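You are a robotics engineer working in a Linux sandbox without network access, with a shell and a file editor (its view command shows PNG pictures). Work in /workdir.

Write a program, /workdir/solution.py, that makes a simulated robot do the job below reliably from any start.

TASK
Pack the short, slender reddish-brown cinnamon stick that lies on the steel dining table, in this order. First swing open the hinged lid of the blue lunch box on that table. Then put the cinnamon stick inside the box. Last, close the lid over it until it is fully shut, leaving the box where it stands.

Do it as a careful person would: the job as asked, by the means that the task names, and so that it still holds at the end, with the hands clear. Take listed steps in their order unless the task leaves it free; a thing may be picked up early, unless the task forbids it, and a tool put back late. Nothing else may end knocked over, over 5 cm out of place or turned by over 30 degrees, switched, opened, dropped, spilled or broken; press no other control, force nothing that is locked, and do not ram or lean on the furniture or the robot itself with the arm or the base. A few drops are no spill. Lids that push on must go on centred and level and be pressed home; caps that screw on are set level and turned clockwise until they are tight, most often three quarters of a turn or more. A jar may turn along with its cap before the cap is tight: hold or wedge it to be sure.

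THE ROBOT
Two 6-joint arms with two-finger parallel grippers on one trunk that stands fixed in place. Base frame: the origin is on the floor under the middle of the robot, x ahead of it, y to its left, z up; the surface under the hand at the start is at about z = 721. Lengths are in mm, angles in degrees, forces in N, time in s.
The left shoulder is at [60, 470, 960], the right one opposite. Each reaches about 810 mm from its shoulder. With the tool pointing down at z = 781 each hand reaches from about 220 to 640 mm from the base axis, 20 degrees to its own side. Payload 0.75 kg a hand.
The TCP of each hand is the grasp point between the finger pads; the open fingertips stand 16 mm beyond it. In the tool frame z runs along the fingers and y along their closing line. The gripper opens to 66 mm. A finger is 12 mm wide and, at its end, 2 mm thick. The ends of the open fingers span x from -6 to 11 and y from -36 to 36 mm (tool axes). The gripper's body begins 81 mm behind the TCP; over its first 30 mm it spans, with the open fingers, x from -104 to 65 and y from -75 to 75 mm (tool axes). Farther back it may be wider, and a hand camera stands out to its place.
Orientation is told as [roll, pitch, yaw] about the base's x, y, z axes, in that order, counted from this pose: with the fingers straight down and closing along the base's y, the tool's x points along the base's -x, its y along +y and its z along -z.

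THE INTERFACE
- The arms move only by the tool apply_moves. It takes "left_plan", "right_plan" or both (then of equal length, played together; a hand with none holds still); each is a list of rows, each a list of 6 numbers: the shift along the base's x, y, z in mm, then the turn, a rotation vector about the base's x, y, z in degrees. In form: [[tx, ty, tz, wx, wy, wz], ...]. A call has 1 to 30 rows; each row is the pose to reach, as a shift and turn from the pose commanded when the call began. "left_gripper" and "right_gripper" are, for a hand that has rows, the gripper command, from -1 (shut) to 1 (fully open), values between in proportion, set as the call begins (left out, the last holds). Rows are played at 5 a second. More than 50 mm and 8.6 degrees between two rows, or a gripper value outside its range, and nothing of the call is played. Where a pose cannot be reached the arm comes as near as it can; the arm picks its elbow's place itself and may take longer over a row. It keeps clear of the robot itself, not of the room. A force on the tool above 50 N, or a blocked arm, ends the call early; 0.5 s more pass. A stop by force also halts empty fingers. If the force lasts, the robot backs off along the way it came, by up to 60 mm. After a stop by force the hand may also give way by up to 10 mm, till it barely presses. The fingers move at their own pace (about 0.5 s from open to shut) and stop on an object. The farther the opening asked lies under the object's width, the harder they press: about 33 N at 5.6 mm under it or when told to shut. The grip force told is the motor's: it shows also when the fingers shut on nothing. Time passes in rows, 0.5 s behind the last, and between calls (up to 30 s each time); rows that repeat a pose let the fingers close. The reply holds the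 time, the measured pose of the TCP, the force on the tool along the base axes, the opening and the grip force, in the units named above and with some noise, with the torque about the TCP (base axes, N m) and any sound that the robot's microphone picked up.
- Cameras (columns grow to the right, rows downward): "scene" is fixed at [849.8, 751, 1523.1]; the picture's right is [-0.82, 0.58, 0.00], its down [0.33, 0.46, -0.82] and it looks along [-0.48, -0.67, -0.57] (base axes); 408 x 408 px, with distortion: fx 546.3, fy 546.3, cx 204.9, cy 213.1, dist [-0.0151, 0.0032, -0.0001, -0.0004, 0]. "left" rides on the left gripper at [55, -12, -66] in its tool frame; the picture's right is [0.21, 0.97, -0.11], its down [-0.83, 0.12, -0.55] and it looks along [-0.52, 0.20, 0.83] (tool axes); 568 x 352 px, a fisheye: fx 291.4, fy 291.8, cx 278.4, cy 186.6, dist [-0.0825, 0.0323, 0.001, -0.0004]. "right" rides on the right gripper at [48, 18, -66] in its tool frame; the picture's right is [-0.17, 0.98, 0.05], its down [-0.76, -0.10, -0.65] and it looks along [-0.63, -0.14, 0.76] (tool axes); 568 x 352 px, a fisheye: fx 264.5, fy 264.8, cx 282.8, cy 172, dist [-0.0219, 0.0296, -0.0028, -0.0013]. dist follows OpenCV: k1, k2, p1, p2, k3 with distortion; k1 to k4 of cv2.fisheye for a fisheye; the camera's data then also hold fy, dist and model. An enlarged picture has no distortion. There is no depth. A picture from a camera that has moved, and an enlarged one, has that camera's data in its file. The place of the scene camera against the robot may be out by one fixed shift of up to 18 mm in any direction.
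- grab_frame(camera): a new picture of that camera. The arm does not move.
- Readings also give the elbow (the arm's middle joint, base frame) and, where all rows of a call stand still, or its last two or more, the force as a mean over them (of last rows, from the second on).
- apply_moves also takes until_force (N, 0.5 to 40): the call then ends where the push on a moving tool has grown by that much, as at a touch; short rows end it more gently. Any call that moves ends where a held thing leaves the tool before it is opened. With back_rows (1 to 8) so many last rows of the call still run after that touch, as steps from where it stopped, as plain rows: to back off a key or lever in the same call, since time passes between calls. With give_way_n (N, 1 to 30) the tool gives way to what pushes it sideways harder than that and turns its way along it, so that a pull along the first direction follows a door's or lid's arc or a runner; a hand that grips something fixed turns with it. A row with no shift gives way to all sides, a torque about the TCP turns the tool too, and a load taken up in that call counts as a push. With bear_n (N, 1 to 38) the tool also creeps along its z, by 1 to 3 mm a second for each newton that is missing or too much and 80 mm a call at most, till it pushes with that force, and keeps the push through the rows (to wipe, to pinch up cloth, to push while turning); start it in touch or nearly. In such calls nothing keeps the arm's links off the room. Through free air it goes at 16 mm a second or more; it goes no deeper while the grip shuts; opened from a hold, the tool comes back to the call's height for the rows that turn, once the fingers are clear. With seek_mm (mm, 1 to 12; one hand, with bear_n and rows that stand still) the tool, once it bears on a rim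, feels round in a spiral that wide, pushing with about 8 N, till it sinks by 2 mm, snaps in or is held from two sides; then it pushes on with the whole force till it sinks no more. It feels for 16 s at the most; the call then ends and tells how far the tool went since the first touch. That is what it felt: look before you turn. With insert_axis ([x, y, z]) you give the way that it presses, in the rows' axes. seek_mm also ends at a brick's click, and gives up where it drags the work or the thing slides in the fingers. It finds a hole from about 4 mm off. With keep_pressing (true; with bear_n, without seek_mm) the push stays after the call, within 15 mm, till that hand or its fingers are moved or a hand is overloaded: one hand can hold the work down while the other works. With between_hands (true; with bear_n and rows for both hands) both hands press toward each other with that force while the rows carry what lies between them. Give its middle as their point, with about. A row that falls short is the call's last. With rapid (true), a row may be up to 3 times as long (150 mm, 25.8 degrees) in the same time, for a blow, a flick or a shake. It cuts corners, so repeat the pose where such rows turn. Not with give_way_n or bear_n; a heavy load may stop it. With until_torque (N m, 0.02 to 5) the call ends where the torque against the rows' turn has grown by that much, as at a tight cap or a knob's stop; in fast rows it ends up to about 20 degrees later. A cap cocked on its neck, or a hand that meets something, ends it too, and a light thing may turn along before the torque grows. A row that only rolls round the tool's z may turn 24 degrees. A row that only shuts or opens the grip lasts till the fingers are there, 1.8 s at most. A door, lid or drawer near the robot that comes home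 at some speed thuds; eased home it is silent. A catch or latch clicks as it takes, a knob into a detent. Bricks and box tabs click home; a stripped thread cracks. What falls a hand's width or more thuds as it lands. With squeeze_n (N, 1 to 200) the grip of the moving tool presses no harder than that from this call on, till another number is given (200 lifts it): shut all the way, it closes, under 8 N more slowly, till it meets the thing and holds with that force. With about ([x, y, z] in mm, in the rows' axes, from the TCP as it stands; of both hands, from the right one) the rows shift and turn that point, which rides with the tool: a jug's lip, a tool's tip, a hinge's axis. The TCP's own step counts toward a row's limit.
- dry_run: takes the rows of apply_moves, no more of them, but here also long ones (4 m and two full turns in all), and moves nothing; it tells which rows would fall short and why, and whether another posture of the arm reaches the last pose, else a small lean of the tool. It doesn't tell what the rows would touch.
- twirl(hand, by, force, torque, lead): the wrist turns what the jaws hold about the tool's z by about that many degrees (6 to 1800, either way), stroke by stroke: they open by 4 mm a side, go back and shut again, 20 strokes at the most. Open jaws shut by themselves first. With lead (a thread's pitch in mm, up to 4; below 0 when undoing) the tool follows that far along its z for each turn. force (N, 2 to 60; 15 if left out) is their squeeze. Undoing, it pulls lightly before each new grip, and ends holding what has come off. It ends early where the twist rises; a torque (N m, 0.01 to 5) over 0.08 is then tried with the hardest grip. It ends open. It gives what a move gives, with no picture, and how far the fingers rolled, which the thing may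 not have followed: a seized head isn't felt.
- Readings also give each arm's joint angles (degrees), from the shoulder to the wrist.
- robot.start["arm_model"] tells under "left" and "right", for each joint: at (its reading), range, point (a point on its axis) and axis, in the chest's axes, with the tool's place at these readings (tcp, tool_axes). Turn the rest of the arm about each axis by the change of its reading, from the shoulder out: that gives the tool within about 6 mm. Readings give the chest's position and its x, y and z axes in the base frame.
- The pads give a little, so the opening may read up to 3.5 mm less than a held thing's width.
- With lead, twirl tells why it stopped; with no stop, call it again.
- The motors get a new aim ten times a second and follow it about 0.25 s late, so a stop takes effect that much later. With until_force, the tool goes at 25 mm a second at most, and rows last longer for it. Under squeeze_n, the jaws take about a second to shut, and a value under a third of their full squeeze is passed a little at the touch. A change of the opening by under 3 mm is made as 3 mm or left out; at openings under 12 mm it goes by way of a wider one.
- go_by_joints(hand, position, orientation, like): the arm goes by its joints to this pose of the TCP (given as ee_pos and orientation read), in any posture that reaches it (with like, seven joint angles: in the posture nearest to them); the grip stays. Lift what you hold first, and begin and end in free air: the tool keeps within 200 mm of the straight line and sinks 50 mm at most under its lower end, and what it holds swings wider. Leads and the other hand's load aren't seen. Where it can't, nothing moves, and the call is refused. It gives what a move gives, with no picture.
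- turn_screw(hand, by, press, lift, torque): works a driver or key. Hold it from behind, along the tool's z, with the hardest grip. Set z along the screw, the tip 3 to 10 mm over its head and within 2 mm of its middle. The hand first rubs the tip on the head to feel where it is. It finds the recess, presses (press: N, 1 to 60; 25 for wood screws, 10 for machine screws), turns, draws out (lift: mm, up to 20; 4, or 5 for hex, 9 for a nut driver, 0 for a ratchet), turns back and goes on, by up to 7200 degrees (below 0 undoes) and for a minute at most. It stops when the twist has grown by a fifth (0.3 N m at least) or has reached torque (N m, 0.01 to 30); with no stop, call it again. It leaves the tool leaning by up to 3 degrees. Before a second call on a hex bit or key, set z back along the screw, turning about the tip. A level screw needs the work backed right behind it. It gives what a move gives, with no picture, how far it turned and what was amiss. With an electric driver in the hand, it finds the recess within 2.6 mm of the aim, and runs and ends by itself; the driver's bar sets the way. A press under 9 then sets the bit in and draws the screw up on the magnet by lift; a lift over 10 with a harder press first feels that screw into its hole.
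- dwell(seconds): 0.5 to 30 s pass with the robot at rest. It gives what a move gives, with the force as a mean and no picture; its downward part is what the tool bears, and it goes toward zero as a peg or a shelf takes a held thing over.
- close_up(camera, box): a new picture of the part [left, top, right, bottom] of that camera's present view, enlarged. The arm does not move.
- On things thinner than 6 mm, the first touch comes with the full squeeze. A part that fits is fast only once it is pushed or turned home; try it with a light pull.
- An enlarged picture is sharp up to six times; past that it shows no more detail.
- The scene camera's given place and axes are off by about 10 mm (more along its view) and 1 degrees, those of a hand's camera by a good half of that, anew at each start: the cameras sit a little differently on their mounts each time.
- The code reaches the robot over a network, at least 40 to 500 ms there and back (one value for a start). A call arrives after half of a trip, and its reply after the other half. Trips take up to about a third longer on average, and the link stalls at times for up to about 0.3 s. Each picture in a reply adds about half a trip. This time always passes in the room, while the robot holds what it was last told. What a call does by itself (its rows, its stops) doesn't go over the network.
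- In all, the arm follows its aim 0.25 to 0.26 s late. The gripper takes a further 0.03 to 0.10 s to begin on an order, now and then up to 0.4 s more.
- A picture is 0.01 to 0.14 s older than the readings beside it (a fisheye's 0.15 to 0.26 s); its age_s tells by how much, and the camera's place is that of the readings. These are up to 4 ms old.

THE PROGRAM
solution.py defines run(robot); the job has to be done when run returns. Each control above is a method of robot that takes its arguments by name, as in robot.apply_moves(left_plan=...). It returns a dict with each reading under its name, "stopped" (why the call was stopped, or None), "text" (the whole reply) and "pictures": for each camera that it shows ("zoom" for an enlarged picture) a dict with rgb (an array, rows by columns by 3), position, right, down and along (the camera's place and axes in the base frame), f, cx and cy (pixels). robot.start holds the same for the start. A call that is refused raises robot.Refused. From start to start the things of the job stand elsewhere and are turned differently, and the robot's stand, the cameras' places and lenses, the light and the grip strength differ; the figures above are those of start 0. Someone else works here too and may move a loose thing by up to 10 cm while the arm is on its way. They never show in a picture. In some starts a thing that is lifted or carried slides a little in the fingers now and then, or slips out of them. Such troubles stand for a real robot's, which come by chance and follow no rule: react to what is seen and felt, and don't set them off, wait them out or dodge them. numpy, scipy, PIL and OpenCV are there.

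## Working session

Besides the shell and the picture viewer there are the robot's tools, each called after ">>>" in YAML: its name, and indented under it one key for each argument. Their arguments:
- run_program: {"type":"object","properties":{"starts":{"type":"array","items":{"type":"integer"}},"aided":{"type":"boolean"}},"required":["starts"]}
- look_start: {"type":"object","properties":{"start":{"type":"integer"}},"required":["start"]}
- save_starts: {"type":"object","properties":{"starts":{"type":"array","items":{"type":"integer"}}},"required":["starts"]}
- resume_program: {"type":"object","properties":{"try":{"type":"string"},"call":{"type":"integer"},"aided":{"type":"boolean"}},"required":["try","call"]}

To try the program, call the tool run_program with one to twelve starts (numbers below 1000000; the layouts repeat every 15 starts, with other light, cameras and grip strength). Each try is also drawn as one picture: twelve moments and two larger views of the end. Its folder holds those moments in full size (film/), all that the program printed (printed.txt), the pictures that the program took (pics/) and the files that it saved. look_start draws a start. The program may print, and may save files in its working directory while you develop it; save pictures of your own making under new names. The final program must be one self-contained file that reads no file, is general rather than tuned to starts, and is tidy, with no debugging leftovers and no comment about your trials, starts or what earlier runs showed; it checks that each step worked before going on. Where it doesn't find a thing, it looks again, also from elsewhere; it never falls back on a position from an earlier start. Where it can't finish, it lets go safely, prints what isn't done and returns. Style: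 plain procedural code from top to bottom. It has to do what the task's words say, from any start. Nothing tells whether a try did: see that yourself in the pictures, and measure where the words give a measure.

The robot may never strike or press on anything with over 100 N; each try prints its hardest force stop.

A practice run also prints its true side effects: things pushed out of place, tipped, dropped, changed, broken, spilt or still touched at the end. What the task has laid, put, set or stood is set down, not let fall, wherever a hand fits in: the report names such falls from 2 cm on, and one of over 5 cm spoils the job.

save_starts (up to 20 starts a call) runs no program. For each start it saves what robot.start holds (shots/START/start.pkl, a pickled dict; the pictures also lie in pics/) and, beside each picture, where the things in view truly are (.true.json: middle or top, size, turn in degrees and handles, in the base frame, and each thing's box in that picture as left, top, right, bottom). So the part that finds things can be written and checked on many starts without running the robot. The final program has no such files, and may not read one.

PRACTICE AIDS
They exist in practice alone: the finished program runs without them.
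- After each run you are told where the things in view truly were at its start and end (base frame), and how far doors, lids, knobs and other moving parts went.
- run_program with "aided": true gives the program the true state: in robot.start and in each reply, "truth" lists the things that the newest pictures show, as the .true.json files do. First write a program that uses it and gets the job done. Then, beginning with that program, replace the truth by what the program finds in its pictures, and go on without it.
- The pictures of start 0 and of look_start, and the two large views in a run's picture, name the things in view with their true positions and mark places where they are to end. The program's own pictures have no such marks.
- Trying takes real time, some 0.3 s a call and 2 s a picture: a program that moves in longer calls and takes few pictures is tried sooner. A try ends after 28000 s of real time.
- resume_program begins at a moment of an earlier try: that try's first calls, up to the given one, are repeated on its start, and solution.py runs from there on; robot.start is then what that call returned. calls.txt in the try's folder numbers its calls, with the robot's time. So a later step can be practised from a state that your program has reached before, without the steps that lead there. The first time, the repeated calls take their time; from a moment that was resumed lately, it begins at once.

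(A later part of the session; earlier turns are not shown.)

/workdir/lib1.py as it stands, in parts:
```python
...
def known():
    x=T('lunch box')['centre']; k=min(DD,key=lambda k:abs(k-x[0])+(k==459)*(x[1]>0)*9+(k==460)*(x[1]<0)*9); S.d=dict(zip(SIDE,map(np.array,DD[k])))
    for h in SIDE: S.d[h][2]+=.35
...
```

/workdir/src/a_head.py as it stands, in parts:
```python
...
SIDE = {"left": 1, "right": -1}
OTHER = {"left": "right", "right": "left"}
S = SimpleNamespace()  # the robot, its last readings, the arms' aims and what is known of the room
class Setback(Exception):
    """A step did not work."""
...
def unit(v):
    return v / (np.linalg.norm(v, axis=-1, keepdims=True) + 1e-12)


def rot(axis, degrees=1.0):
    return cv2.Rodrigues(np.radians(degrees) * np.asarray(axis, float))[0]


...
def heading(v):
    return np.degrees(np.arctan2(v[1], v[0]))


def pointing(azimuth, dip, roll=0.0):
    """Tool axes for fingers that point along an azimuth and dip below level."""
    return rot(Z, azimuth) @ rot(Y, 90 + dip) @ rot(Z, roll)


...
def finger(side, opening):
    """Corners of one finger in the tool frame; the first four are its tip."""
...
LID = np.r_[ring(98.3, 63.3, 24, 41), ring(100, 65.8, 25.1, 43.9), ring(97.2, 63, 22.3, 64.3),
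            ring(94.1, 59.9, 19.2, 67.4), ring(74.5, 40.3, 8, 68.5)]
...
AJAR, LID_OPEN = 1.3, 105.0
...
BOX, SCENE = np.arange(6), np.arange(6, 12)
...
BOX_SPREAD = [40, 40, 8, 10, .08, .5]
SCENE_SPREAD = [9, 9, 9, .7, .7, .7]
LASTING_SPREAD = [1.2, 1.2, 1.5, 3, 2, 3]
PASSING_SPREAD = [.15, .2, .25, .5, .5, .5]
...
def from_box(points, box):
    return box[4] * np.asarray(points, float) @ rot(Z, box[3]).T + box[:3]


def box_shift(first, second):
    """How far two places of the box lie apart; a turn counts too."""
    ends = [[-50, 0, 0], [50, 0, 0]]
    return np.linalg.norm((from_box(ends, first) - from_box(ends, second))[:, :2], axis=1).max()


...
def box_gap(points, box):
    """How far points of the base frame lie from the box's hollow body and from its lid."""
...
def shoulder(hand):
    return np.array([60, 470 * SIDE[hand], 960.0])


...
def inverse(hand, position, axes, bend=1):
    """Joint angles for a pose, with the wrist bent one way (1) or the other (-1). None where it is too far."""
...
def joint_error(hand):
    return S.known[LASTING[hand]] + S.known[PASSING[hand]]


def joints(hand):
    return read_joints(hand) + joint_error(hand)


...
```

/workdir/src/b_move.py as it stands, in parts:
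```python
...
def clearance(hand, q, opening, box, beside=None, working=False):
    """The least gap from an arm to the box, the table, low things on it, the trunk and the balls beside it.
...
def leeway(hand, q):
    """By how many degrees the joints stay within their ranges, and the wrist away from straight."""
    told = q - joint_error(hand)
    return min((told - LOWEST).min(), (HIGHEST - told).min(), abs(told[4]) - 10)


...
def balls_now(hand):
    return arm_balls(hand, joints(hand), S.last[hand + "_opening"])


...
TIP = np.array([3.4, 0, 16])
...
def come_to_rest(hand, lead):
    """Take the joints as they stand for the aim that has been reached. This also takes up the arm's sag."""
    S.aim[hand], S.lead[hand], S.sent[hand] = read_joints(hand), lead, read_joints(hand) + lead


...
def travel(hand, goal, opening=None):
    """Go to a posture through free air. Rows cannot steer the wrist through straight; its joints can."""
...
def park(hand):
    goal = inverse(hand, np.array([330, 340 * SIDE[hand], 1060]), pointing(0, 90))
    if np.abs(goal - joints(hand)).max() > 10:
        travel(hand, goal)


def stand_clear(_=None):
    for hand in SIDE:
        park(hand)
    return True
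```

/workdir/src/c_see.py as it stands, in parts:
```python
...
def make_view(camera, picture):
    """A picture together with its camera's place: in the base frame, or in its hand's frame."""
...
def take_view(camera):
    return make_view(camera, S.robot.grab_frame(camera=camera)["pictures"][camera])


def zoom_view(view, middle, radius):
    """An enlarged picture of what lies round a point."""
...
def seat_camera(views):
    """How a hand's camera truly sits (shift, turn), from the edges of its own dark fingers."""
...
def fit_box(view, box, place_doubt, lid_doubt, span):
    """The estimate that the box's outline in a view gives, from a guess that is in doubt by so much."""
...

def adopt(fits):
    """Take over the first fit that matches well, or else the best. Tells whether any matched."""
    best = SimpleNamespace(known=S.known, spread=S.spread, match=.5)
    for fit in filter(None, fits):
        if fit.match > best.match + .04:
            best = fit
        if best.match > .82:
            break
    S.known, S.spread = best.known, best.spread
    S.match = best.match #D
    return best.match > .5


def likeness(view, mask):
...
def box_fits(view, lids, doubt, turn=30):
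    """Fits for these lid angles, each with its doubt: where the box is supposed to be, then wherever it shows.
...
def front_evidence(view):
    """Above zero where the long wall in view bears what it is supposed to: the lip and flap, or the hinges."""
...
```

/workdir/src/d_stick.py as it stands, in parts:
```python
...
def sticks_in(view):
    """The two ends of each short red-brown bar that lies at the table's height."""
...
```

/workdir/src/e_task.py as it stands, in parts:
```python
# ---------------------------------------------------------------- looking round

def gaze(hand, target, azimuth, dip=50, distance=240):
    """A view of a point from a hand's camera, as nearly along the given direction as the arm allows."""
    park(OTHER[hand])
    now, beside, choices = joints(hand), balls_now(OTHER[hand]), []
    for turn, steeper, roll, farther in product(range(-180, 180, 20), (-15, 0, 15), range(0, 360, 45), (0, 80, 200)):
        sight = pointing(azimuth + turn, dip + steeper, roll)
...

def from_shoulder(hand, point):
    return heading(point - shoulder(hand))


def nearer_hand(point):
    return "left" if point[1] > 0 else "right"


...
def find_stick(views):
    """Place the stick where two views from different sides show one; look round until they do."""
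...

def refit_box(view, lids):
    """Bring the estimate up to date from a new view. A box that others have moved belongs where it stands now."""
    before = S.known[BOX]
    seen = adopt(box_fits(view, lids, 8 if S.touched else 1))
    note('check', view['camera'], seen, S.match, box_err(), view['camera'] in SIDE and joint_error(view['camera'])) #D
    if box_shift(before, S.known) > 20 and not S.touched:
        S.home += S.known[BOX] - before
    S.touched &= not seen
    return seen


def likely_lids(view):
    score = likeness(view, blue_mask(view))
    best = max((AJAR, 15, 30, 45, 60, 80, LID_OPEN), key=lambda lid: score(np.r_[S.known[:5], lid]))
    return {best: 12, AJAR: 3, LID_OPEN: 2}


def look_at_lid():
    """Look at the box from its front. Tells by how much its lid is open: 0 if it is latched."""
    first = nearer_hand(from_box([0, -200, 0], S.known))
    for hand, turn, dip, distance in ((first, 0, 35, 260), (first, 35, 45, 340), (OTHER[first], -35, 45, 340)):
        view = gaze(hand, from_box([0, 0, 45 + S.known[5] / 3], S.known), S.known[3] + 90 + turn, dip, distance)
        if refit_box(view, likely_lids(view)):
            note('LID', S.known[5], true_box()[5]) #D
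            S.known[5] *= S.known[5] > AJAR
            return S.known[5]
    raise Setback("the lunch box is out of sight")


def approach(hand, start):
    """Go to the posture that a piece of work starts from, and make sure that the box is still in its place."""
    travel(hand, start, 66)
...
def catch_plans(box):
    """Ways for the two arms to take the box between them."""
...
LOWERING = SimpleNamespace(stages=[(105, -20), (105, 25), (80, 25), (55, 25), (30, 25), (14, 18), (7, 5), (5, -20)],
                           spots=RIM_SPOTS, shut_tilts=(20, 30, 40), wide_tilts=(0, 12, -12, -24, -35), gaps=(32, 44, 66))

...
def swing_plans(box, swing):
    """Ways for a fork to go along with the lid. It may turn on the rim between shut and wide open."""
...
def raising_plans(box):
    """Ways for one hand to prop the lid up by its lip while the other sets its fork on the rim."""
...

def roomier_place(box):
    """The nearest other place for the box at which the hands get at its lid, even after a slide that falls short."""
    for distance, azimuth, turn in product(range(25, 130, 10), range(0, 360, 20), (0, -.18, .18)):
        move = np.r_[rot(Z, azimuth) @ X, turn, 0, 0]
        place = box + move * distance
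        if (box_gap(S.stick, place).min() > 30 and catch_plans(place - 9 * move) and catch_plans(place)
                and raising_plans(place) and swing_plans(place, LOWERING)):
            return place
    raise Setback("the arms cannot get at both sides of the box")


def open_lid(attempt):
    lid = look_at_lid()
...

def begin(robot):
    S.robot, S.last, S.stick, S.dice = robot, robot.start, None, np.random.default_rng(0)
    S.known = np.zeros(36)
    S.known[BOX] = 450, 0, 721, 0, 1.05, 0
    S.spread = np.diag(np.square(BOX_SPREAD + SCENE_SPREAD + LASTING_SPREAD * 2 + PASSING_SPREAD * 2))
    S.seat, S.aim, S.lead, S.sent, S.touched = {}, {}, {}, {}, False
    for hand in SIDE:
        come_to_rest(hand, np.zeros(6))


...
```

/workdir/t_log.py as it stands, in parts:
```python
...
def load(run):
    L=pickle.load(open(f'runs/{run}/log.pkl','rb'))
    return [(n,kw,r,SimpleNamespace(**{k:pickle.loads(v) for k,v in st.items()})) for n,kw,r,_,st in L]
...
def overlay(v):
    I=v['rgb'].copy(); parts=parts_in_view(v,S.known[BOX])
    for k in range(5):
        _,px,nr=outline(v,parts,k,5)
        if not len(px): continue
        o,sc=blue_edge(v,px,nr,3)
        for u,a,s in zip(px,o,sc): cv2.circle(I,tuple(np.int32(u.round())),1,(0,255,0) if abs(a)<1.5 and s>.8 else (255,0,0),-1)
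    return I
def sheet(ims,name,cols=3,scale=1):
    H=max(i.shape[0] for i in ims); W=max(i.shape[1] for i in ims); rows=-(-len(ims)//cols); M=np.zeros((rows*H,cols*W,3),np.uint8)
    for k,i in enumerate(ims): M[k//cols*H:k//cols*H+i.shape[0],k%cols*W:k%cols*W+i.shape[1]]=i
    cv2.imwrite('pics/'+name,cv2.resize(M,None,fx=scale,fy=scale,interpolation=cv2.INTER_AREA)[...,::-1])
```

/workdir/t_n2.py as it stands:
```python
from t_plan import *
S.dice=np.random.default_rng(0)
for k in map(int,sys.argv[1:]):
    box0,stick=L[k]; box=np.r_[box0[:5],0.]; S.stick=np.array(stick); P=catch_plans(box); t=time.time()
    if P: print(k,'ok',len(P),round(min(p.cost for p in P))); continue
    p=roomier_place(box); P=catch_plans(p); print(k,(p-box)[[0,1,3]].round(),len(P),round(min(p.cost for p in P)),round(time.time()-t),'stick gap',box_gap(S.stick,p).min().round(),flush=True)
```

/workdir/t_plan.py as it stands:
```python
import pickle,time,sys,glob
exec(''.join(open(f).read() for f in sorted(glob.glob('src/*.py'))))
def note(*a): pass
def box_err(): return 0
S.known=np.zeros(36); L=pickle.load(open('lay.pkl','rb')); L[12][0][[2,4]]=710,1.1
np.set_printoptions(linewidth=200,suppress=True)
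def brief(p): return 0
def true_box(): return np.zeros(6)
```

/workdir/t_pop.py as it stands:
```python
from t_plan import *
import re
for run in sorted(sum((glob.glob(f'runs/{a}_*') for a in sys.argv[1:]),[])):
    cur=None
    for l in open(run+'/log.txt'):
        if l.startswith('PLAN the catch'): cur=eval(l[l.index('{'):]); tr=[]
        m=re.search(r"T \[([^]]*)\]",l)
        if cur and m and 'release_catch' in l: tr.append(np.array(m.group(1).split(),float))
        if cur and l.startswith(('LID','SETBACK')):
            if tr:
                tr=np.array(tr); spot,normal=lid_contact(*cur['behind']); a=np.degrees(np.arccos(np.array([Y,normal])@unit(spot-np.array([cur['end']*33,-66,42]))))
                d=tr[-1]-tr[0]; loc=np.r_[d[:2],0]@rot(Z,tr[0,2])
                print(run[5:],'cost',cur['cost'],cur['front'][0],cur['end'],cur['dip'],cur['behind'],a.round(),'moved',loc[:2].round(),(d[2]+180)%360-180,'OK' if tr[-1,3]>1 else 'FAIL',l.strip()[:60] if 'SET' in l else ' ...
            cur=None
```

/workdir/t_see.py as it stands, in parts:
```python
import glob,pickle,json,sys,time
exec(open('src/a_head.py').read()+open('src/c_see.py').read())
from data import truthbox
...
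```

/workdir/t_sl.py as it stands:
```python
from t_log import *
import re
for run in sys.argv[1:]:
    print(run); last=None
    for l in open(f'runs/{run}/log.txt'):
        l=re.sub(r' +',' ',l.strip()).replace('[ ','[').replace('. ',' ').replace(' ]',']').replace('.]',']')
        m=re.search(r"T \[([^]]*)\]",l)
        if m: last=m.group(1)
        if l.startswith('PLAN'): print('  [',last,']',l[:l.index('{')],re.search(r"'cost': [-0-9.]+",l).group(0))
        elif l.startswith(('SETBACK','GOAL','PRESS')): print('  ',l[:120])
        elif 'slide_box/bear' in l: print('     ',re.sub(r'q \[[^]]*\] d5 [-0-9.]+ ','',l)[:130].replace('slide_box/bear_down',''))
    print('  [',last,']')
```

View /workdir/pics/a.png

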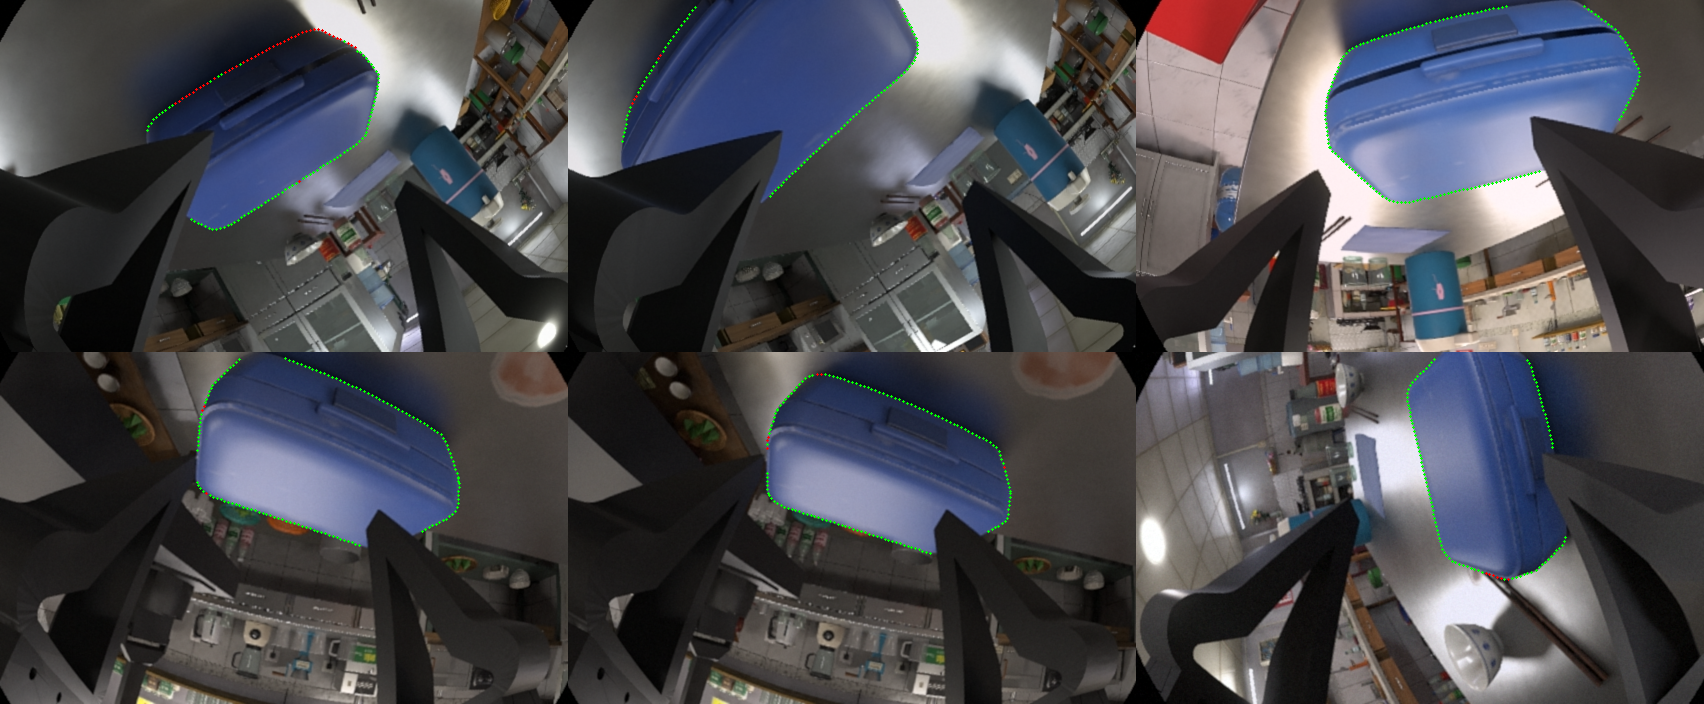

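```bash
cd /workdir && cp -r src /tmp/src_bak1 && python3 - <<'E'
import re
def sub(f,a,b):
    s=open(f).read(); assert s.count(a)==1,(f,a,s.count(a)); open(f,'w').write(s.replace(a,b))
def fn(f,name,new):
    s=open(f).read(); m=re.search(r'^def %s\(.*?(?=\n\n\n)'%name,s,re.S|re.M); assert m,name; open(f,'w').write(s[:m.start()]+new.strip('\n')+s[m.end():])
open('ed.py','w').write('''import re
def sub(f,a,b):
    s=open(f).read(); assert s.count(a)==1,(f,a,s.count(a)); open(f,'w').write(s.replace(a,b))
def fn(f,name,new):
    s=open(f).read(); m=re.search(r'^def %s\\(.*?(?=\\n\\n\\n)'%name,s,re.S|re.M); assert m,name; open(f,'w').write(s[:m.start()]+new.strip('\\n')+s[m.end():])
A,B,C,D,E=['src/'+n for n in ('a_head.py','b_move.py','c_see.py','d_stick.py','e_task.py')]
''')
A,B,C,D,E=['src/'+n for n in ('a_head.py','b_move.py','c_see.py','d_stick.py','e_task.py')]
fn(C,'adopt','''
def adopt(fits):
    """Take over the first fit that matches well, or else the best. Tells how well it matched: 0 if none did."""
    match = 0
    best = SimpleNamespace(known=S.known, spread=S.spread, match=0)
    for fit in filter(None, fits):
        if fit.match > max(best.match, .5) + .04:
            best = fit
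        if best.match > .82:
            break
    S.known, S.spread = best.known, best.spread
    return best.match
'''.replace("    match = 0\n",""))
fn(E,'gaze','''
def gaze(hand, target, azimuth, dip, distance):
    """A view of a point from a hand's camera, as nearly along the given direction as the arm allows."""
    park(OTHER[hand])
    now, beside, choices = joints(hand), balls_now(OTHER[hand]), []
    for turn, steeper, roll, farther in product(range(-180, 180, 20), (-15, 0, 15), range(0, 360, 45), (-30, 0, 80, 200)):
        sight = pointing(azimuth + turn, dip + steeper, roll)
        axes = sight @ rot(Y, 26)
        q = inverse(hand, target - sight @ Z * (distance + farther) - axes @ [52, 0, -66], axes)
        if q is not None and leeway(hand, q) > 5 and q[2] > 38:
            choices.append((abs(turn) + abs(steeper) + abs(farther) / 2 + np.abs(q - now).sum() / 20, q))
    for _, q in sorted(choices, key=lambda choice: choice[0]):
        if clearance(hand, q, 66, S.known[BOX], beside) > 35:
            travel(hand, q, 66)
            return take_view(hand)
    raise Setback("the %s hand finds no place to look from" % hand)
''')
fn(E,'survey','''
def start_estimate(box):
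    S.known = np.r_[box, np.zeros(30)]
    S.spread = np.diag(np.square(BOX_SPREAD + SCENE_SPREAD + LASTING_SPREAD * 2 + PASSING_SPREAD * 2))


def overviews():
    """Views of the whole table, with the arms here and there."""
    yield take_view("scene")
    stand_clear()
    yield take_view("scene")
    for hand, side in SIDE.items():
        yield gaze(hand, np.array([460, 100 * side, S.known[2]]), -30 * side, 60, 420)


def survey(_):
    """Find the box and which way it faces, and learn how the cameras and arms truly stand."""
    start_estimate(S.known[BOX])
    if not any(adopt(box_fits(view, LATCHED, 0, 75)) for view in overviews()):
        raise Setback("the lunch box was not found")
    note('scene', box_err()) #D
    stand_clear()
    middle = from_box([0, 0, 35], S.known)
    views = [zoom_view(take_view("scene"), middle, 170)]
    for hand in SIDE:
        own, azimuth = [take_view(hand)], heading(middle - shoulder(hand))
        across = (S.known[3] - azimuth) % 180 - 90
        for turn, dip in ((across, 35), (across - 80 * np.sign(across), 45), (across / 2, 75)):
            own.append(gaze(hand, middle, azimuth + turn, dip, 250))
        S.seat[hand] = seat_camera(own)
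        note('seat', hand, S.seat[hand]) #D
        views += own[1:]
    start_estimate(S.known[BOX])
    votes = [front_evidence(view) for view in views if adopt(box_fits(view, LATCHED, 0, 75)) and view["camera"] in SIDE]
    note('votes', np.array(votes)) #D
    facing = unit(S.known[:2]) @ rot(Z, S.known[3])[:2, 1]
    S.known[3] += 180 * (sum(votes) + 2 * facing < 0)
    start_estimate(S.known[BOX])
    matched = [view["camera"] for view in views if adopt([fit_box(view, S.known[BOX], 0, .3, 40)])]
    note('fit', matched, box_err(), joint_error('left'), joint_error('right')) #D
    if min(map(matched.count, SIDE)) < 2:
        raise Setback("the lunch box was not seen plainly")
    S.home = S.known[BOX]
    find_stick(views[1:])
    return True
''')
sub(E,'''def from_shoulder(hand, point):
    return heading(point - shoulder(hand))


''','')
sub(E,'''looking round

''','''looking round

LATCHED = {0: .3}
PLAIN = .75  # so much of the box's outline matches in a plain view


''')
fn(E,'refit_box','''
def refit_box(view, lids):
    """Bring the estimate up to date from a new view. A box that others have moved belongs where it stands now."""
    before = S.known[BOX]
    match = adopt(box_fits(view, lids, 8 if S.touched else 1))
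    note('check', view['camera'], bool(match), float(match), box_err(), view['camera'] in SIDE and joint_error(view['camera'])) #D
    if box_shift(before, S.known) > 20 and not S.touched:
        S.home += S.known[BOX] - before
    S.touched &= match < PLAIN
    return match
''')
fn(E,'look_at_lid','''
def look_at_lid():
    """Look at the box from its front until there is no doubt. Tells by how much its lid is open: 0 if it is latched."""
    first, match = nearer_hand(from_box([0, -200, 0], S.known)), 0
    for hand, (turn, dip, distance) in product((first, OTHER[first]), ((0, 35, 270), (25, 35, 290), (-35, 45, 360))):
        before, earlier = S.known[BOX], match
        view = gaze(hand, from_box([0, 0, 45 + before[5] / 3], before), before[3] + 90 + turn, dip, distance)
        match = refit_box(view, likely_lids(view))
        if box_shift(before, S.known) < 15 and (match > PLAIN or match and earlier):
            note('LID', S.known[5], true_box()[5]) #D
            S.known[5] *= S.known[5] > AJAR
            return S.known[5]
    raise Setback("the lunch box is out of sight")
''')
fn(E,'begin','''
def begin(robot):
    S.robot, S.last, S.stick, S.dice = robot, robot.start, None, np.random.default_rng(0)
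    S.seat, S.aim, S.lead, S.sent, S.touched = dict.fromkeys(SIDE, np.zeros(6)), {}, {}, {}, False
    start_estimate([450, 0, 721, 0, 1.05, 0])
    for hand in SIDE:
        come_to_rest(hand, np.zeros(6))
''')
E
cat t_see2.py | head -40; git status 2>/dev/null | head -1
```

```text
from t_see import *
ims=[]
for k in range(0):
    st=pickle.load(open(f'shots/{k}/start.pkl','rb')); reset(st)
    b=truthbox(sum([json.load(open(f))['things'] for f in glob.glob(f'shots/{k}/pics/*.true.json')],[]))
    v=make_view('scene',st['pictures']['scene']); ok=spot_box(v,range(0,180,10))
    if b: print(k,round(front_evidence(v)*flip(b),2),end='; ')
for run in sorted(glob.glob('runs/010_*')+glob.glob('runs/011_*')):
    L=pickle.load(open(run+'/log.pkl','rb')); reset(L[0][1]); V=[]; b=None
    for tag,r in L:
        if 'left_ee_pos' in r: S.last=r
        b=truthbox(r.get('truth',[])) or b
        for c,P in r['pictures'].items(): V.append(make_view('scene' if c=='zoom' else c,P))
    for h in SIDE: S.seat[h]=seat_camera([v for v in V if v['camera']==h][:2])
    print('\n',run,spot_box([v for v in V if v['camera']=='scene'][0],range(0,180,10)))
    for v in V[3:]:
        S.match=0; ok=fit_box(v); ims.append(overlay(v)); print(v['camera'][0],round(S.match,2),ok and round(front_evidence(v)*flip(b),2),end='; ')
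    print(err(b),S.known[12:24].round(1))
from mont import mont
mont([ims[k] for k in (18,22,30,34,36,44,47,52,80)],3,'pics/a.png')
```

>>> save_starts:
  starts: [20,21,22,23,24,25,27,28,29,30,31,32,33,34,35,36,37,38,39,40]

```text
shots/20: start.pkl, pics/000_scene.true.json, pics/000_right.true.json, pics/000_left.true.json
shots/21: start.pkl, pics/000_scene.true.json, pics/000_right.true.json, pics/000_left.true.json
shots/22: start.pkl, pics/000_scene.true.json, pics/000_right.true.json, pics/000_left.true.json
shots/23: start.pkl, pics/000_scene.true.json, pics/000_right.true.json, pics/000_left.true.json
shots/24: start.pkl, pics/000_scene.true.json, pics/000_right.true.json, pics/000_left.true.json
shots/25: start.pkl, pics/000_scene.true.json, pics/000_right.true.json, pics/000_left.true.json
shots/27: start.pkl, pics/000_scene.true.json, pics/000_right.true.json, pics/000_left.true.json
shots/28: start.pkl, pics/000_scene.true.json, pics/000_right.true.json, pics/000_left.true.json
shots/29: start.pkl, pics/000_scene.true.json, pics/000_right.true.json, pics/000_left.true.json
shots/30: start.pkl, pics/000_scene.true.json, pics/000_right.true.json, pics/000_left.true.json
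shots/31: start.pkl, pics/000_scene.true.json, pics/000_right.true.json, pics/000_left.true.json
shots/32: start.pkl, pics/000_scene.true.json, pics/000_right.true.json, pics/000_left.true.json
shots/33: start.pkl, pics/000_scene.true.json, pics/000_right.true.json, pics/000_left.true.json
shots/34: start.pkl, pics/000_scene.true.json, pics/000_right.true.json, pics/000_left.true.json
shots/35: start.pkl, pics/000_scene.true.json, pics/000_right.true.json, pics/000_left.true.json
shots/36: start.pkl, pics/000_scene.true.json, pics/000_right.true.json, pics/000_left.true.json
shots/37: start.pkl, pics/000_scene.true.json, pics/000_right.true.json, pics/000_left.true.json
shots/38: start.pkl, pics/000_scene.true.json, pics/000_right.true.json, pics/000_left.true.json
shots/39: start.pkl, pics/000_scene.true.json, pics/000_right.true.json, pics/000_left.true.json
shots/40: start.pkl, pics/000_scene.true.json, pics/000_right.true.json, pics/000_left.true.json
```

```bash
cd /workdir && cat > t_sv.py <<'E'
from t_log import *
import json,os
ims=[]
for k in sorted(map(int,os.listdir('shots'))):
    if len(sys.argv)>1 and k<int(sys.argv[1]): continue
    st=pickle.load(open(f'shots/{k}/start.pkl','rb')); begin(SimpleNamespace(start=st)); t=time.time()
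    v=make_view('scene',st['pictures']['scene']); m=adopt(box_fits(v,LATCHED,0,75))
    b=[t_ for f in glob.glob(f'shots/{k}/pics/*.true.json') for t_ in json.load(open(f))['things'] if t_['name']=='lunch box']
    if b:
        b=b[0]; e=S.known[:5]-np.r_[b['centre'][:2],b['foot_top_z'][0],b['yaw'],b['size'][0]/200]; e[3]=(e[3]+90)%180-90; e[4]*=100
    else: e=S.known[:5]
    print(k,'%.2f'%m,e.round(),'%.1fs'%(time.time()-t),b and (b['centre'][:2],b['yaw']),len(sticks_in(v)))
    if m<.6: ims.append(overlay(v))
if ims: sheet(ims,'a.png',4)
E
python3 t_sv.py
```

```text
0 0.95 [-2. -3. -2. -0. -1.] 0.1s ([460.0, 28.0], -6.0) 1
1 0.79 [-14.   9.  -3.   0.   1.] 1.9s ([508.0, -65.0], -178.0) 1
2 1.00 [-5.  6.  0.  0. -1.] 1.4s ([541.0, 92.0], -32.0) 1
3 1.00 [ 3. -4. -6.  1. -2.] 1.4s ([577.0, -80.0], -27.0) 1
4 0.94 [-21.   3.   4.  -0.   1.] 1.4s ([555.0, -23.0], -93.0) 1
5 0.94 [-11. -14.  12.   0.  -1.] 2.7s ([502.0, 87.0], -61.0) 1
6 1.00 [ 1. 12. -3. -1.  0.] 1.4s ([349.0, 107.0], -87.0) 1
7 1.00 [45. -8.  0.  1. -4.] 1.4s ([513.0, 224.0], -66.0) 1
8 0.99 [26. -3. -2.  1. -0.] 1.4s ([459.0, -79.0], -126.0) 1
9 1.00 [-9. 17.  1.  1. -2.] 0.1s ([484.0, -109.0], 167.0) 1
10 0.95 [-11.   7.  -4.  -0.   3.] 1.4s ([546.0, -139.0], -48.0) 1
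11 0.98 [11. 12. -0. -1. -2.] 0.1s ([499.0, -23.0], 0.0) 1
12 0.87 [539. -94. 721. -53.   1.] 1.4s [] 1
13 0.98 [-21.  14.  -0.   1.  -0.] 1.3s ([493.0, -138.0], -69.0) 1Traceback (most recent call last):
  File "/workdir/t_sv.py", line 10, in <module>
    b=b[0]; e=S.known[:5]-np.r_[b['centre'][:2],b['foot_top_z'][0],b['yaw'],b['size'][0]/200]; e[3]=(e[3]+90)%180-90; e[4]*=100
                                ~^^^^^^^^^^
KeyError: 'centre'
```

```bash
cd /workdir && sed -i "s/if t_\['name'\]=='lunch box'\]/if t_['name']=='lunch box' and 'centre' in t_]/" t_sv.py && python3 t_sv.py 14
```

```text
14 0.74 [11. -8. -4. -1. -3.] 1.7s ([347.0, -172.0], 157.0) 1
15 1.00 [ 2.  0. -2. -0.  0.] 0.1s ([460.0, 28.0], -6.0) 1
16 0.82 [ 3. 25. -4.  1.  2.] 0.1s ([508.0, -65.0], -178.0) 1
17 0.97 [-27. -24.  -2.   1.   0.] 0.1s ([541.0, 92.0], -32.0) 0
18 0.95 [-3. 12. -6. -0. -0.] 1.3s ([577.0, -80.0], -27.0) 1
19 0.91 [-1. 14.  4. -0. -3.] 1.3s ([555.0, -23.0], -93.0) 1
20 0.97 [ 13. -23.  12.  -1.  -4.] 2.6s ([502.0, 87.0], -61.0) 1
21 0.94 [11. 18. -3. -1. -2.] 1.4s ([349.0, 107.0], -87.0) 1
22 1.00 [-9.  8.  0.  0. -0.] 1.3s ([513.0, 224.0], -66.0) 1
23 0.57 [-16.   9.  -2.   3.  -1.] 1.9s ([459.0, -78.0], -126.0) 1
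24 0.96 [15. 19.  4.  0. -2.] 0.1s ([484.0, -109.0], 167.0) 1
25 0.99 [ 536. -126.  722.  -48.    1.] 1.4s [] 1
27 0.96 [ 13. -14.  12.   1.  -1.] 1.4s ([538.0, -100.0], -53.0) 1
28 0.94 [-4.  2. -0.  0. -1.] 1.4s ([493.0, -138.0], -69.0) 1
29 0.87 [ 15. -22.  -3.   0.  -2.] 1.4s ([347.0, -172.0], 157.0) 1
30 0.96 [10.  3. -1. -0.  0.] 0.1s ([460.0, 28.0], -6.0) 1
31 0.74 [ 9.  5. -3.  2. -1.] 1.9s ([508.0, -65.0], -178.0) 1
32 0.97 [-23.  -9.  -0.   1.  -1.] 0.1s ([541.0, 92.0], -32.0) 1
33 0.98 [-7. 12. -6.  1. -0.] 1.4s ([577.0, -80.0], -27.0) 1
34 0.96 [ 8. -6.  4.  0. -2.] 1.4s ([555.0, -23.0], -93.0) 1
35 0.96 [29. 25. 12. -1. -6.] 1.4s ([502.0, 87.0], -61.0) 0
36 0.98 [-6. -5. -3.  1.  0.] 1.4s ([349.0, 107.0], -87.0) 1
37 0.93 [ 0.  5.  0. -0. -1.] 1.4s ([513.0, 224.0], -66.0) 1
38 0.94 [ 2.  6. -2.  1. -1.] 1.4s ([459.0, -79.0], -126.0) 1
39 0.98 [-38.  13.   1.  -0.  -4.] 0.1s ([484.0, -109.0], 167.0) 1
40 0.95 [-19.  -8.  -4.  -0.  -1.] 1.4s ([546.0, -139.0], -48.0) 1
```

```bash
cd /workdir && python3 - <<'E'
from ed import *
fn(E,'roomier_place','''
def roomier_place(box):
    """The place nearest its own at which the hands get at the box's lid, even after a slide that strays a little."""
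    strays = [side * stray for stray in np.diag([7, 7, 0, 3, 0, 0])[[3, 0, 1]] for side in (1, -1)]
    for distance, azimuth in product(range(10, 150, 10), range(0, 360, 15)):
        place = np.r_[S.home[:2] + distance * rot(Z, azimuth)[:2, 0], box[2:]]
        if (box_shift(box, place) > 15 and box_gap(S.stick, place).min() > 25
                and all(catch_plans(place + stray) for stray in strays)
                and raising_plans(place) and swing_plans(place, LOWERING)):
            return place
    raise Setback("the arms cannot get at both sides of the box")
''')
sub(E,"shut_tilts=(20, 30, 40), wide","shut_tilts=(50, 42), wide")
E
cat > t_low.py <<'E'
from t_plan import *
S.dice=np.random.default_rng(0); S.stick=None
for k in range(15):
    box=np.r_[L[k][0][:5],105.]; t=time.time(); P=swing_plans(box,LOWERING)
    p=P and min(P,key=lambda p:p.cost)
    print(k,len(P),p and (p.hand,p.spot,p.lower,p.shut,p.wide,round(p.cost)),round(time.time()-t,1))
E
(python3 t_low.py > /tmp/a.txt &) ; python3 t_n2.py 1 4 6 7 9 14; cat /tmp/a.txt
```

```text
1 ok 55 16Traceback (most recent call last):
  File "/workdir/t_n2.py", line 6, in <module>
    p=roomier_place(box); P=catch_plans(p); print(k,(p-box)[[0,1,3]].round(),len(P),round(min(p.cost for p in P)),round(time.time()-t),'stick gap',box_gap(S.stick,p).min().round(),flush=True)
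  File "<string>", line 1195, in roomier_place
AttributeError: 'types.SimpleNamespace' object has no attribute 'home'
```

```bash
cd /workdir && sed -i 's/S.stick=np.array(stick);/S.stick=np.array(stick); S.home=box;/' t_n2.py; python3 t_n2.py 4 6 7 9 14; sleep 20; cat /tmp/a.txt
```

```text
4 [-87.  23.   0.] 6 34 17 stick gap 81.0
6 [40.  0.  0.] 5 46 9 stick gap 94.0
7 [-55. -95.   0.] 8 21 16 stick gap 36.0
9 [-49.  49.   0.] 63 14 8 stick gap 26.0
14 [-28.  28.   0.] 15 17 7 stick gap 43.0
0 52 ('left', (-92.5, -58.5, 45), 1, (20, 50), (0, 0), 6) 1.8
1 37 ('right', (92.5, -58.5, 135), 1, (-20, 50), (0, 0), 9) 1.7
2 27 ('left', (-92.5, -58.5, 45), -1, (0, 50), (20, 0), 5) 2.1
3 26 ('left', (-92.5, -58.5, 45), -1, (-20, 50), (0, 0), 19) 1.4
4 29 ('right', (100, -25, 180), 1, (0, 50), (20, -24), 26) 1.7
5 28 ('left', (-100, -25, 0), -1, (0, 50), (0, 0), 3) 1.9
6 62 ('left', (0, -66, 90), -1, (0, 50), (-20, 0), 5) 2.6
7 32 ('left', (-100, -25, 0), -1, (0, 50), (0, 0), 4) 1.9
8 34 ('right', (50, -66, 90), 1, (0, 50), (-20, 0), 7) 2.1
9 51 ('right', (92.5, -58.5, 135), 1, (-20, 50), (0, 0), 6) 1.6
10 21 ('left', (-92.5, -58.5, 45), -1, (-20, 50), (0, 0), 10) 1.4
11 60 ('left', (-100, -25, 0), 1, (0, 50), (-40, 0), 11) 1.9
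12 30 ('left', (-92.5, -58.5, 45), -1, (0, 50), (0, 0), 7) 1.6
13 72 ('left', (-100, -25, 0), -1, (0, 50), (20, 0), 11) 2.3
14 60 ('right', (92.5, -58.5, 135), -1, (0, 50), (0, 0), 1) 1.9
```

```bash
cd /workdir && python3 t_pop.py 045 046 | cut -c1-200; python3 t_sl.py 045_start6 045_start4 046_start111 | cut -c1-150
```

```text
045_start10 cost 34.0 r -1 40 (-55, 80, 42, 90) [10.  9.] moved [10. 11.] 9.0 OK 
045_start14 cost 18.0 l 1 45 (33, 20, 42, 90) [4. 4.] moved [-3. -3.] 0.0 OK 
045_start4 cost 40.0 l 1 45 (55, -80, 28, 0) [10.  7.] moved [-9. 13.] -7.0 FAIL 
045_start4 cost 36.0 l 1 40 (55, -80, 28, 0) [10.  7.] moved [-7. 16.] -9.0 OK 
045_start5 cost 29.0 r 1 40 (33, 60, 42, 90) [4. 4.] moved [1. 2.] 1.0 OK 
045_start6 cost 37.0 l 1 50 (55, -80, 42, 270) [10.  9.] moved [ 3. 12.] -10.0 FAIL 
045_start6 cost 27.0 l 1 45 (55, -80, 28, 0) [10.  7.] moved [-9. 13.] -7.0 FAIL 
045_start6 cost 26.0 l 1 45 (33, -80, 42, 90) [ 4. 12.] moved [-2.  4.] -4.0 OK 
045_start9 cost 21.0 l 1 40 (33, 0, 42, 90) [4. 4.] moved [-1. -0.] 0.0 OK 
046_start103 cost 44.0 r -1 45 (-42, 100, 28, 90) [ 5. 23.] moved [10. 13.] 9.0 OK 
046_start109 cost 34.0 l 1 45 (33, -80, 42, 90) [ 4. 12.] moved [3. 3.] -1.0 OK 
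046_start111 cost 46.0 l 1 55 (42, -80, 42, 270) [ 5. 17.] moved [0. 6.] -6.0 OK 
046_start112 cost 22.0 r 1 45 (33, 40, 42, 90) [4. 4.] moved [1. 0.] 0.0 OK 
046_start115 cost 32.0 r -1 40 (-42, 80, 28, 0) [ 5. 11.] moved [ 9. 19.] 9.0 FAIL 
046_start115 cost 28.0 r -1 40 (-33, 60, 28, 0) [4. 4.] moved [1. 3.] 1.0 OK 
046_start117 cost 32.0 r -1 40 (-42, 80, 28, 0) [ 5. 11.] moved [10. 18.] 10.0 FAIL 
046_start117 cost 26.0 r -1 40 (-33, 60, 28, 0) [4. 4.] moved [0. 4.] 1.0 OK 
046_start119 cost 13.0 l 1 45 (33, 0, 42, 90) [4. 4.] moved [-4. -3.] 0.0 OK 
045_start6
  [ 349 107 -87 -0 ] PLAN the lid's top 111  'cost': -42.0
      #31  l [392 101 805] e [-3.7 -2.7 2.6] F [-16 11 13] 0.0 17.6 T [397 102 -87 -0] 0
      #32  l [398 104 805] e [-1.7 -2.9 2.7] F [-7 4 7] 0.0 17.3 T [402 104 -88 -0] 0
  [ 403 105 -87 -0 ] PLAN the catch 11  'cost': 37.0
  [ 415 103 -97 -0 ] PLAN the catch 17  'cost': 27.0
  [ 429 110 -104 -0 ] PLAN the catch 18  'cost': 26.0
  [ 433 111 -108 2.6 ] PLAN the lid's rim 313  'cost': 17.0
  [ 436 112 -112 105 ] PLAN the stick 2  'cost': 11.0
  [ 438 111 -112 105 ] PLAN the lid's rim 55  'cost': 11.0
  [ 436 106 -110 2.6 ] PLAN the lid's top 122  'cost': -42.0
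   PRESS 24
  [ 434 108 -111 -0 ] PLAN the lid's top 87  'cost': -42.0
      #275  l [356 128 806] e [4.1 -0.2 5.5] F [14 -14 4] 0.0 17.1 T [353 110 -94 -0] 0
      #276  l [351 128 806] e [3.5 -0.2 5.6] F [13 -13 0] 0.0 17.8 T [348 110 -93 -0] 0
  [ 348 110 -93 -0 ]
045_start4
  [ 555 -23 -93 -0 ] PLAN the lid's top 31  'cost': -25.0
      #28  r [546 -87 811] e [5.3 -3.5 5.1] F [19 11 2] 0.0 25.0 T [539 -26 -99 -0] 0
      #29  r [537 -80 811] e [1.5 -0.1 5] F [10 9 -2] 0.0 24.7 T [534 -23 -99 -0] 0
  [ 534 -23 -99 -0 ] PLAN the lid's top 34  'cost': -24.0
      #38  r [515 -34 808] e [5.6 -3 6.4] F [17 14 3] 0.0 25.2 T [521 -25 -100 -0] 0
      #39  r [508 -30 808] e [4.1 -2.3 6.5] F [7 7 -3] 0.0 25.7 T [515 -23 -100 -0] 0
  [ 515 -23 -100 -0 ] PLAN the catch 10  'cost': 40.0
  [ 529 -16 -107 -0 ] PLAN the catch 11  'cost': 36.0
  [ 546 -14 -116 2.5 ] PLAN the lid's rim 75  'cost': 16.0
  [ 550 -15 -116 105 ] PLAN the stick 1  'cost': 11.0
  [ 550 -15 -116 105 ] PLAN the stick 1  'cost': 32.0
  [ 550 -15 -116 105 ] PLAN the lid's rim 20  'cost': 10.0
  [ 550 -16 -115 2.5 ] PLAN the lid's top 52  'cost': -25.0
   PRESS 4
  [ 552 -19 -115 -0 ] PLAN the lid's top 27  'cost': -24.0
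      #289  r [520 -29 808] e [-4.5 7.1 5.9] F [-13 -6 10] 0.0 23.1 T [549 -29 -113 -0] 0
      #290  r [523 -34 808] e [-5.9 9.3 6.1] F [-11 -3 3] 0.0 23.5 T [552 -33 -112 -0] 0
  [ 553 -34 -112 -0 ] PLAN the lid's top 6  'cost': -13.0
      #302  r [591 -33 808] e [1 -2.9 6.2] F [-14 -14 7] 0.0 22.0 T [556 -18 -109 -0] 0
      #303  r [590 -28 809] e [1.4 -1.3 6.3] F [-21 -21 3] 0.0 21.9 T [557 -16 -109 -0] 0
  [ 556 -16 -109 -0 ] PLAN the lid's top 24  'cost': -20.0
      #314  l [531 -3 809] e [7.6 7.2 6.6] F [-9 17 11] 0.0 25.6 T [557 -26 -108 -0] 0
      #315  l [520 -18 809] e [3.3 -0.9 7.1] F [0 1 5] 0.0 26.2 T [547 -38 -106 -0] 0
  [ 547 -38 -106 -0 ] PLAN the lid's top 10  'cost': -18.0
      #325  r [591 -51 807] e [3.1 -3.9 5.3] F [-18 -14 14] 0.0 25.9 T [557 -26 -103 -0] 0
      #326  r [591 -49 808] e [6.1 -5.9 5.5] F [-18 -16 6] 0.0 25.5 T [557 -24 -103 -0] 0
  [ 556 -24 -103 -0 ] PLAN the lid's top 10  'cost': -14.0
      #335  l [580 40 808] e [3.4 2.1 5.7] F [20 -15 4] 0.0 23.2 T [550 -18 -100 -0] 0
      #336  l [579 40 808] e [5.2 4.1 5.8] F [19 -13 0] 0.0 23.4 T [549 -18 -100 -0] 0
  [ 548 -16 -99 -0 ]
046_start111
  [ 349 107 -87 -0 ] PLAN the lid's top 120  'cost': -42.0
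      #40  l [380 102 809] e [-9 -6.1 4] F [-18 13 16] 0.0 24.2 T [376 100 -87 -0] 0
      #41  l [394 108 809] e [-4.2 -6.2 4.4] F [-8 4 9] 0.0 24.0 T [389 105 -87 -0] 0
  [ 389 105 -87 -0 ] PLAN the catch 5  'cost': 46.0
  [ 395 105 -93 2.5 ] PLAN the lid's rim 275  'cost': 21.0
  [ 402 106 -93 105 ] PLAN the stick 2  'cost': 13.0
  [ 402 106 -93 105 ] PLAN the lid's rim 54  'cost': 11.0
  [ 402 106 -93 2.5 ] PLAN the lid's top 136  'cost': -42.0
   PRESS 4
  [ 402 106 -93 -0 ] PLAN the lid's top 113  'cost': -42.0
      #204  l [360 126 809] e [4.8 2.1 4.9] F [15 -12 2] 0.0 24.0 T [388 110 -88 -0] 0
      #205  l [355 123 809] e [4 1.1 4.8] F [13 -11 0] 0.0 23.9 T [387 109 -88 -0] 0
  [ 387 110 -88 -0 ] PLAN the lid's top 118  'cost': -42.0
      #214  l [356 115 808] e [7.3 2.1 4.3] F [14 -12 3] 0.0 24.1 T [382 110 -87 -0] 0
      #215  l [346 112 808] e [5.3 1.4 4.6] F [9 -11 -1] 0.0 24.3 T [381 110 -87 -0] 0
  [ 381 110 -87 -0 ] PLAN the lid's top 122  'cost': -42.0
      #224  l [359 117 808] e [5.9 3.4 4.2] F [15 -12 4] 0.0 24.3 T [376 110 -87 -0] 0
      #225  l [350 110 807] e [2.4 0.2 4] F [11 -12 0] 0.0 23.6 T [376 110 -87 -0] 0
  [ 375 110 -87 -0 ] PLAN the lid's top 124  'cost': -42.0
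      #233  l [364 111 808] e [5.5 1.1 4.3] F [16 -12 5] 0.0 22.6 T [373 110 -87 -0] 0
      #234  l [354 108 808] e [1.5 -0.2 4.4] F [12 -12 0] 0.0 22.0 T [371 109 -87 -0] 0
  [ 371 109 -87 -0 ] PLAN the lid's top 126  'cost': -42.0
      #243  l [355 105 808] e [5.7 2.4 4.2] F [14 -13 3] 0.0 24.2 T [369 109 -87 -0] 0
      #244  l [346 101 808] e [2.3 0.9 4.3] F [2 0 -3] 0.0 24.0 T [368 109 -87 -0] 0
  [ 368 109 -87 -0 ]
```

```bash
cd /workdir && cat > t_bk.py <<'E'
from t_plan import *
def lc(along,skew,dip,roll):
    shapes=np.array([finger(1,2),finger(-1,2)])
    edges=np.linspace(shapes[:,:8],shapes[:,4:12],30).reshape(-1,3)
    points=(edges-TIP)@pointing(skew-90,dip,roll).T+Z*51
    depths,higher=(np.interp(points[:,2]+lift,LID[6::28,2],LID[6::28,1],right=-99)-points[:,1] for lift in (0,3))
    k=depths.argmax()
    return [along-points[k,0],depths[k],51],edges[k],points[k,2],np.degrees(np.arctan((depths[k]-higher.max())/3))
for dip in (15,28,42,56,70):
  for roll in (0,45,90,135):
    print(dip,roll,' '.join('%4d:x%3.0f z%2.0f n%2.0f |'%(sk,r[0][0],r[2],r[3]) for sk in (0,40,60,70,80,90,100,120) for r in [lc(0,sk,dip,roll)]))
E
python3 t_bk.py
```

```text
15 0    0:x  0 z55 n 8 |   40:x  1 z55 n 8 |   60:x  2 z47 n 8 |   70:x 67 z47 n 8 |   80:x 65 z47 n 8 |   90:x 61 z47 n 8 |  100:x 55 z47 n 8 |  120:x 38 z47 n 8 |
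15 45    0:x  2 z56 n 8 |   40:x  3 z53 n 8 |   60:x  2 z53 n 8 |   70:x 69 z63 n32 |   80:x 65 z63 n32 |   90:x 60 z63 n32 |  100:x 53 z63 n32 |  120:x 33 z63 n32 |
15 90    0:x  5 z53 n 8 |   40:x  3 z53 n 8 |   60:x  3 z49 n 8 |   70:x  2 z49 n 8 |   80:x 74 z64 n38 |   90:x 70 z64 n38 |  100:x 64 z64 n38 |  120:x 46 z64 n38 |
15 135    0:x -2 z56 n 8 |   40:x  4 z49 n 8 |   60:x  3 z49 n 8 |   70:x 45 z64 n38 |   80:x 52 z67 n55 |   90:x 48 z67 n27 |  100:x 67 z53 n 8 |  120:x 51 z53 n 8 |
28 0    0:x  0 z55 n 8 |   40:x  0 z55 n 8 |   60:x -1 z55 n 8 |   70:x 67 z61 n 8 |   80:x 65 z61 n 8 |   90:x 60 z61 n 8 |  100:x 54 z61 n 8 |  120:x 38 z61 n 8 |
28 45    0:x  2 z55 n 8 |   40:x  3 z53 n 8 |   60:x  2 z53 n 8 |   70:x 36 z64 n24 |   80:x 40 z67 n43 |   90:x 36 z67 n54 |  100:x 32 z67 n59 |  120:x 55 z48 n 8 |
28 90    0:x  5 z53 n 8 |   40:x  3 z53 n 8 |   60:x  2 z53 n 8 |   70:x  1 z53 n 8 |   80:x 71 z54 n 8 |   90:x 67 z54 n 8 |  100:x 62 z54 n 8 |  120:x 47 z54 n 8 |
28 135    0:x -2 z55 n 8 |   40:x  4 z49 n 8 |   60:x  3 z49 n 8 |   70:x 25 z64 n15 |   80:x 24 z64 n28 |   90:x 54 z64 n45 |  100:x 57 z67 n31 |  120:x 56 z62 n22 |
42 0    0:x  0 z54 n 8 |   40:x -1 z54 n 8 |   60:x -2 z54 n 8 |   70:x  6 z64 n14 |   80:x 34 z64 n32 |   90:x 39 z67 n49 |  100:x 35 z67 n58 |  120:x 24 z67 n66 |
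42 45    0:x  2 z54 n 8 |   40:x  3 z52 n 8 |   60:x  1 z52 n 8 |   70:x 20 z64 n15 |   80:x 18 z64 n28 |   90:x 17 z65 n40 |  100:x 64 z64 n45 |  120:x 54 z64 n45 |
42 90    0:x  5 z52 n 8 |   40:x  3 z52 n 8 |   60:x  1 z52 n 8 |   70:x  0 z52 n 8 |   80:x 19 z64 n18 |   90:x 55 z67 n49 |  100:x 50 z67 n59 |  120:x 37 z67 n68 |
42 135    0:x -2 z54 n 8 |   40:x  4 z50 n 8 |   60:x  3 z50 n 8 |   70:x 17 z64 n16 |   80:x 15 z64 n25 |   90:x 13 z64 n31 |  100:x 26 z64 n41 |  120:x 63 z64 n45 |
56 0    0:x  0 z54 n 8 |   40:x -1 z54 n 8 |   60:x  3 z63 n11 |   70:x  3 z64 n16 |   80:x 21 z64 n23 |   90:x 20 z64 n31 |  100:x 18 z65 n38 |  120:x 13 z67 n46 |
56 45    0:x  2 z54 n 8 |   40:x  3 z52 n 8 |   60:x  1 z52 n 8 |   70:x 12 z64 n14 |   80:x 12 z64 n24 |   90:x 10 z64 n31 |  100:x  7 z64 n37 |  120:x 28 z67 n49 |
56 90    0:x  5 z52 n 8 |   40:x  3 z52 n 8 |   60:x  1 z52 n 8 |   70:x 10 z63 n10 |   80:x 12 z64 n18 |   90:x 10 z64 n25 |  100:x 22 z64 n33 |  120:x 19 z67 n48 |
56 135    0:x -2 z54 n 8 |   40:x  5 z50 n 8 |   60:x 13 z64 n11 |   70:x 12 z64 n17 |   80:x 10 z64 n22 |   90:x  8 z64 n26 |  100:x  6 z64 n29 |  120:x 14 z64 n41 |
70 0    0:x  0 z53 n 8 |   40:x  3 z64 n10 |   60:x  1 z64 n17 |   70:x -0 z64 n20 |   80:x -2 z64 n22 |   90:x 13 z64 n25 |  100:x 12 z65 n29 |  120:x  7 z65 n36 |
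70 45    0:x  2 z53 n 8 |   40:x -1 z53 n 8 |   60:x  9 z64 n10 |   70:x  8 z64 n16 |   80:x  7 z65 n23 |   90:x  5 z65 n28 |  100:x  3 z65 n33 |  120:x -1 z65 n37 |
70 90    0:x  5 z52 n 8 |   40:x  4 z64 n10 |   60:x  1 z64 n12 |   70:x  0 z64 n13 |   80:x  5 z64 n17 |   90:x  6 z64 n23 |  100:x 13 z64 n25 |  120:x  9 z64 n37 |
70 135    0:x -2 z53 n 8 |   40:x -3 z64 n 9 |   60:x  9 z64 n17 |   70:x  8 z64 n21 |   80:x  6 z64 n23 |   90:x  5 z65 n25 |  100:x  3 z65 n26 |  120:x  6 z64 n32 |
```

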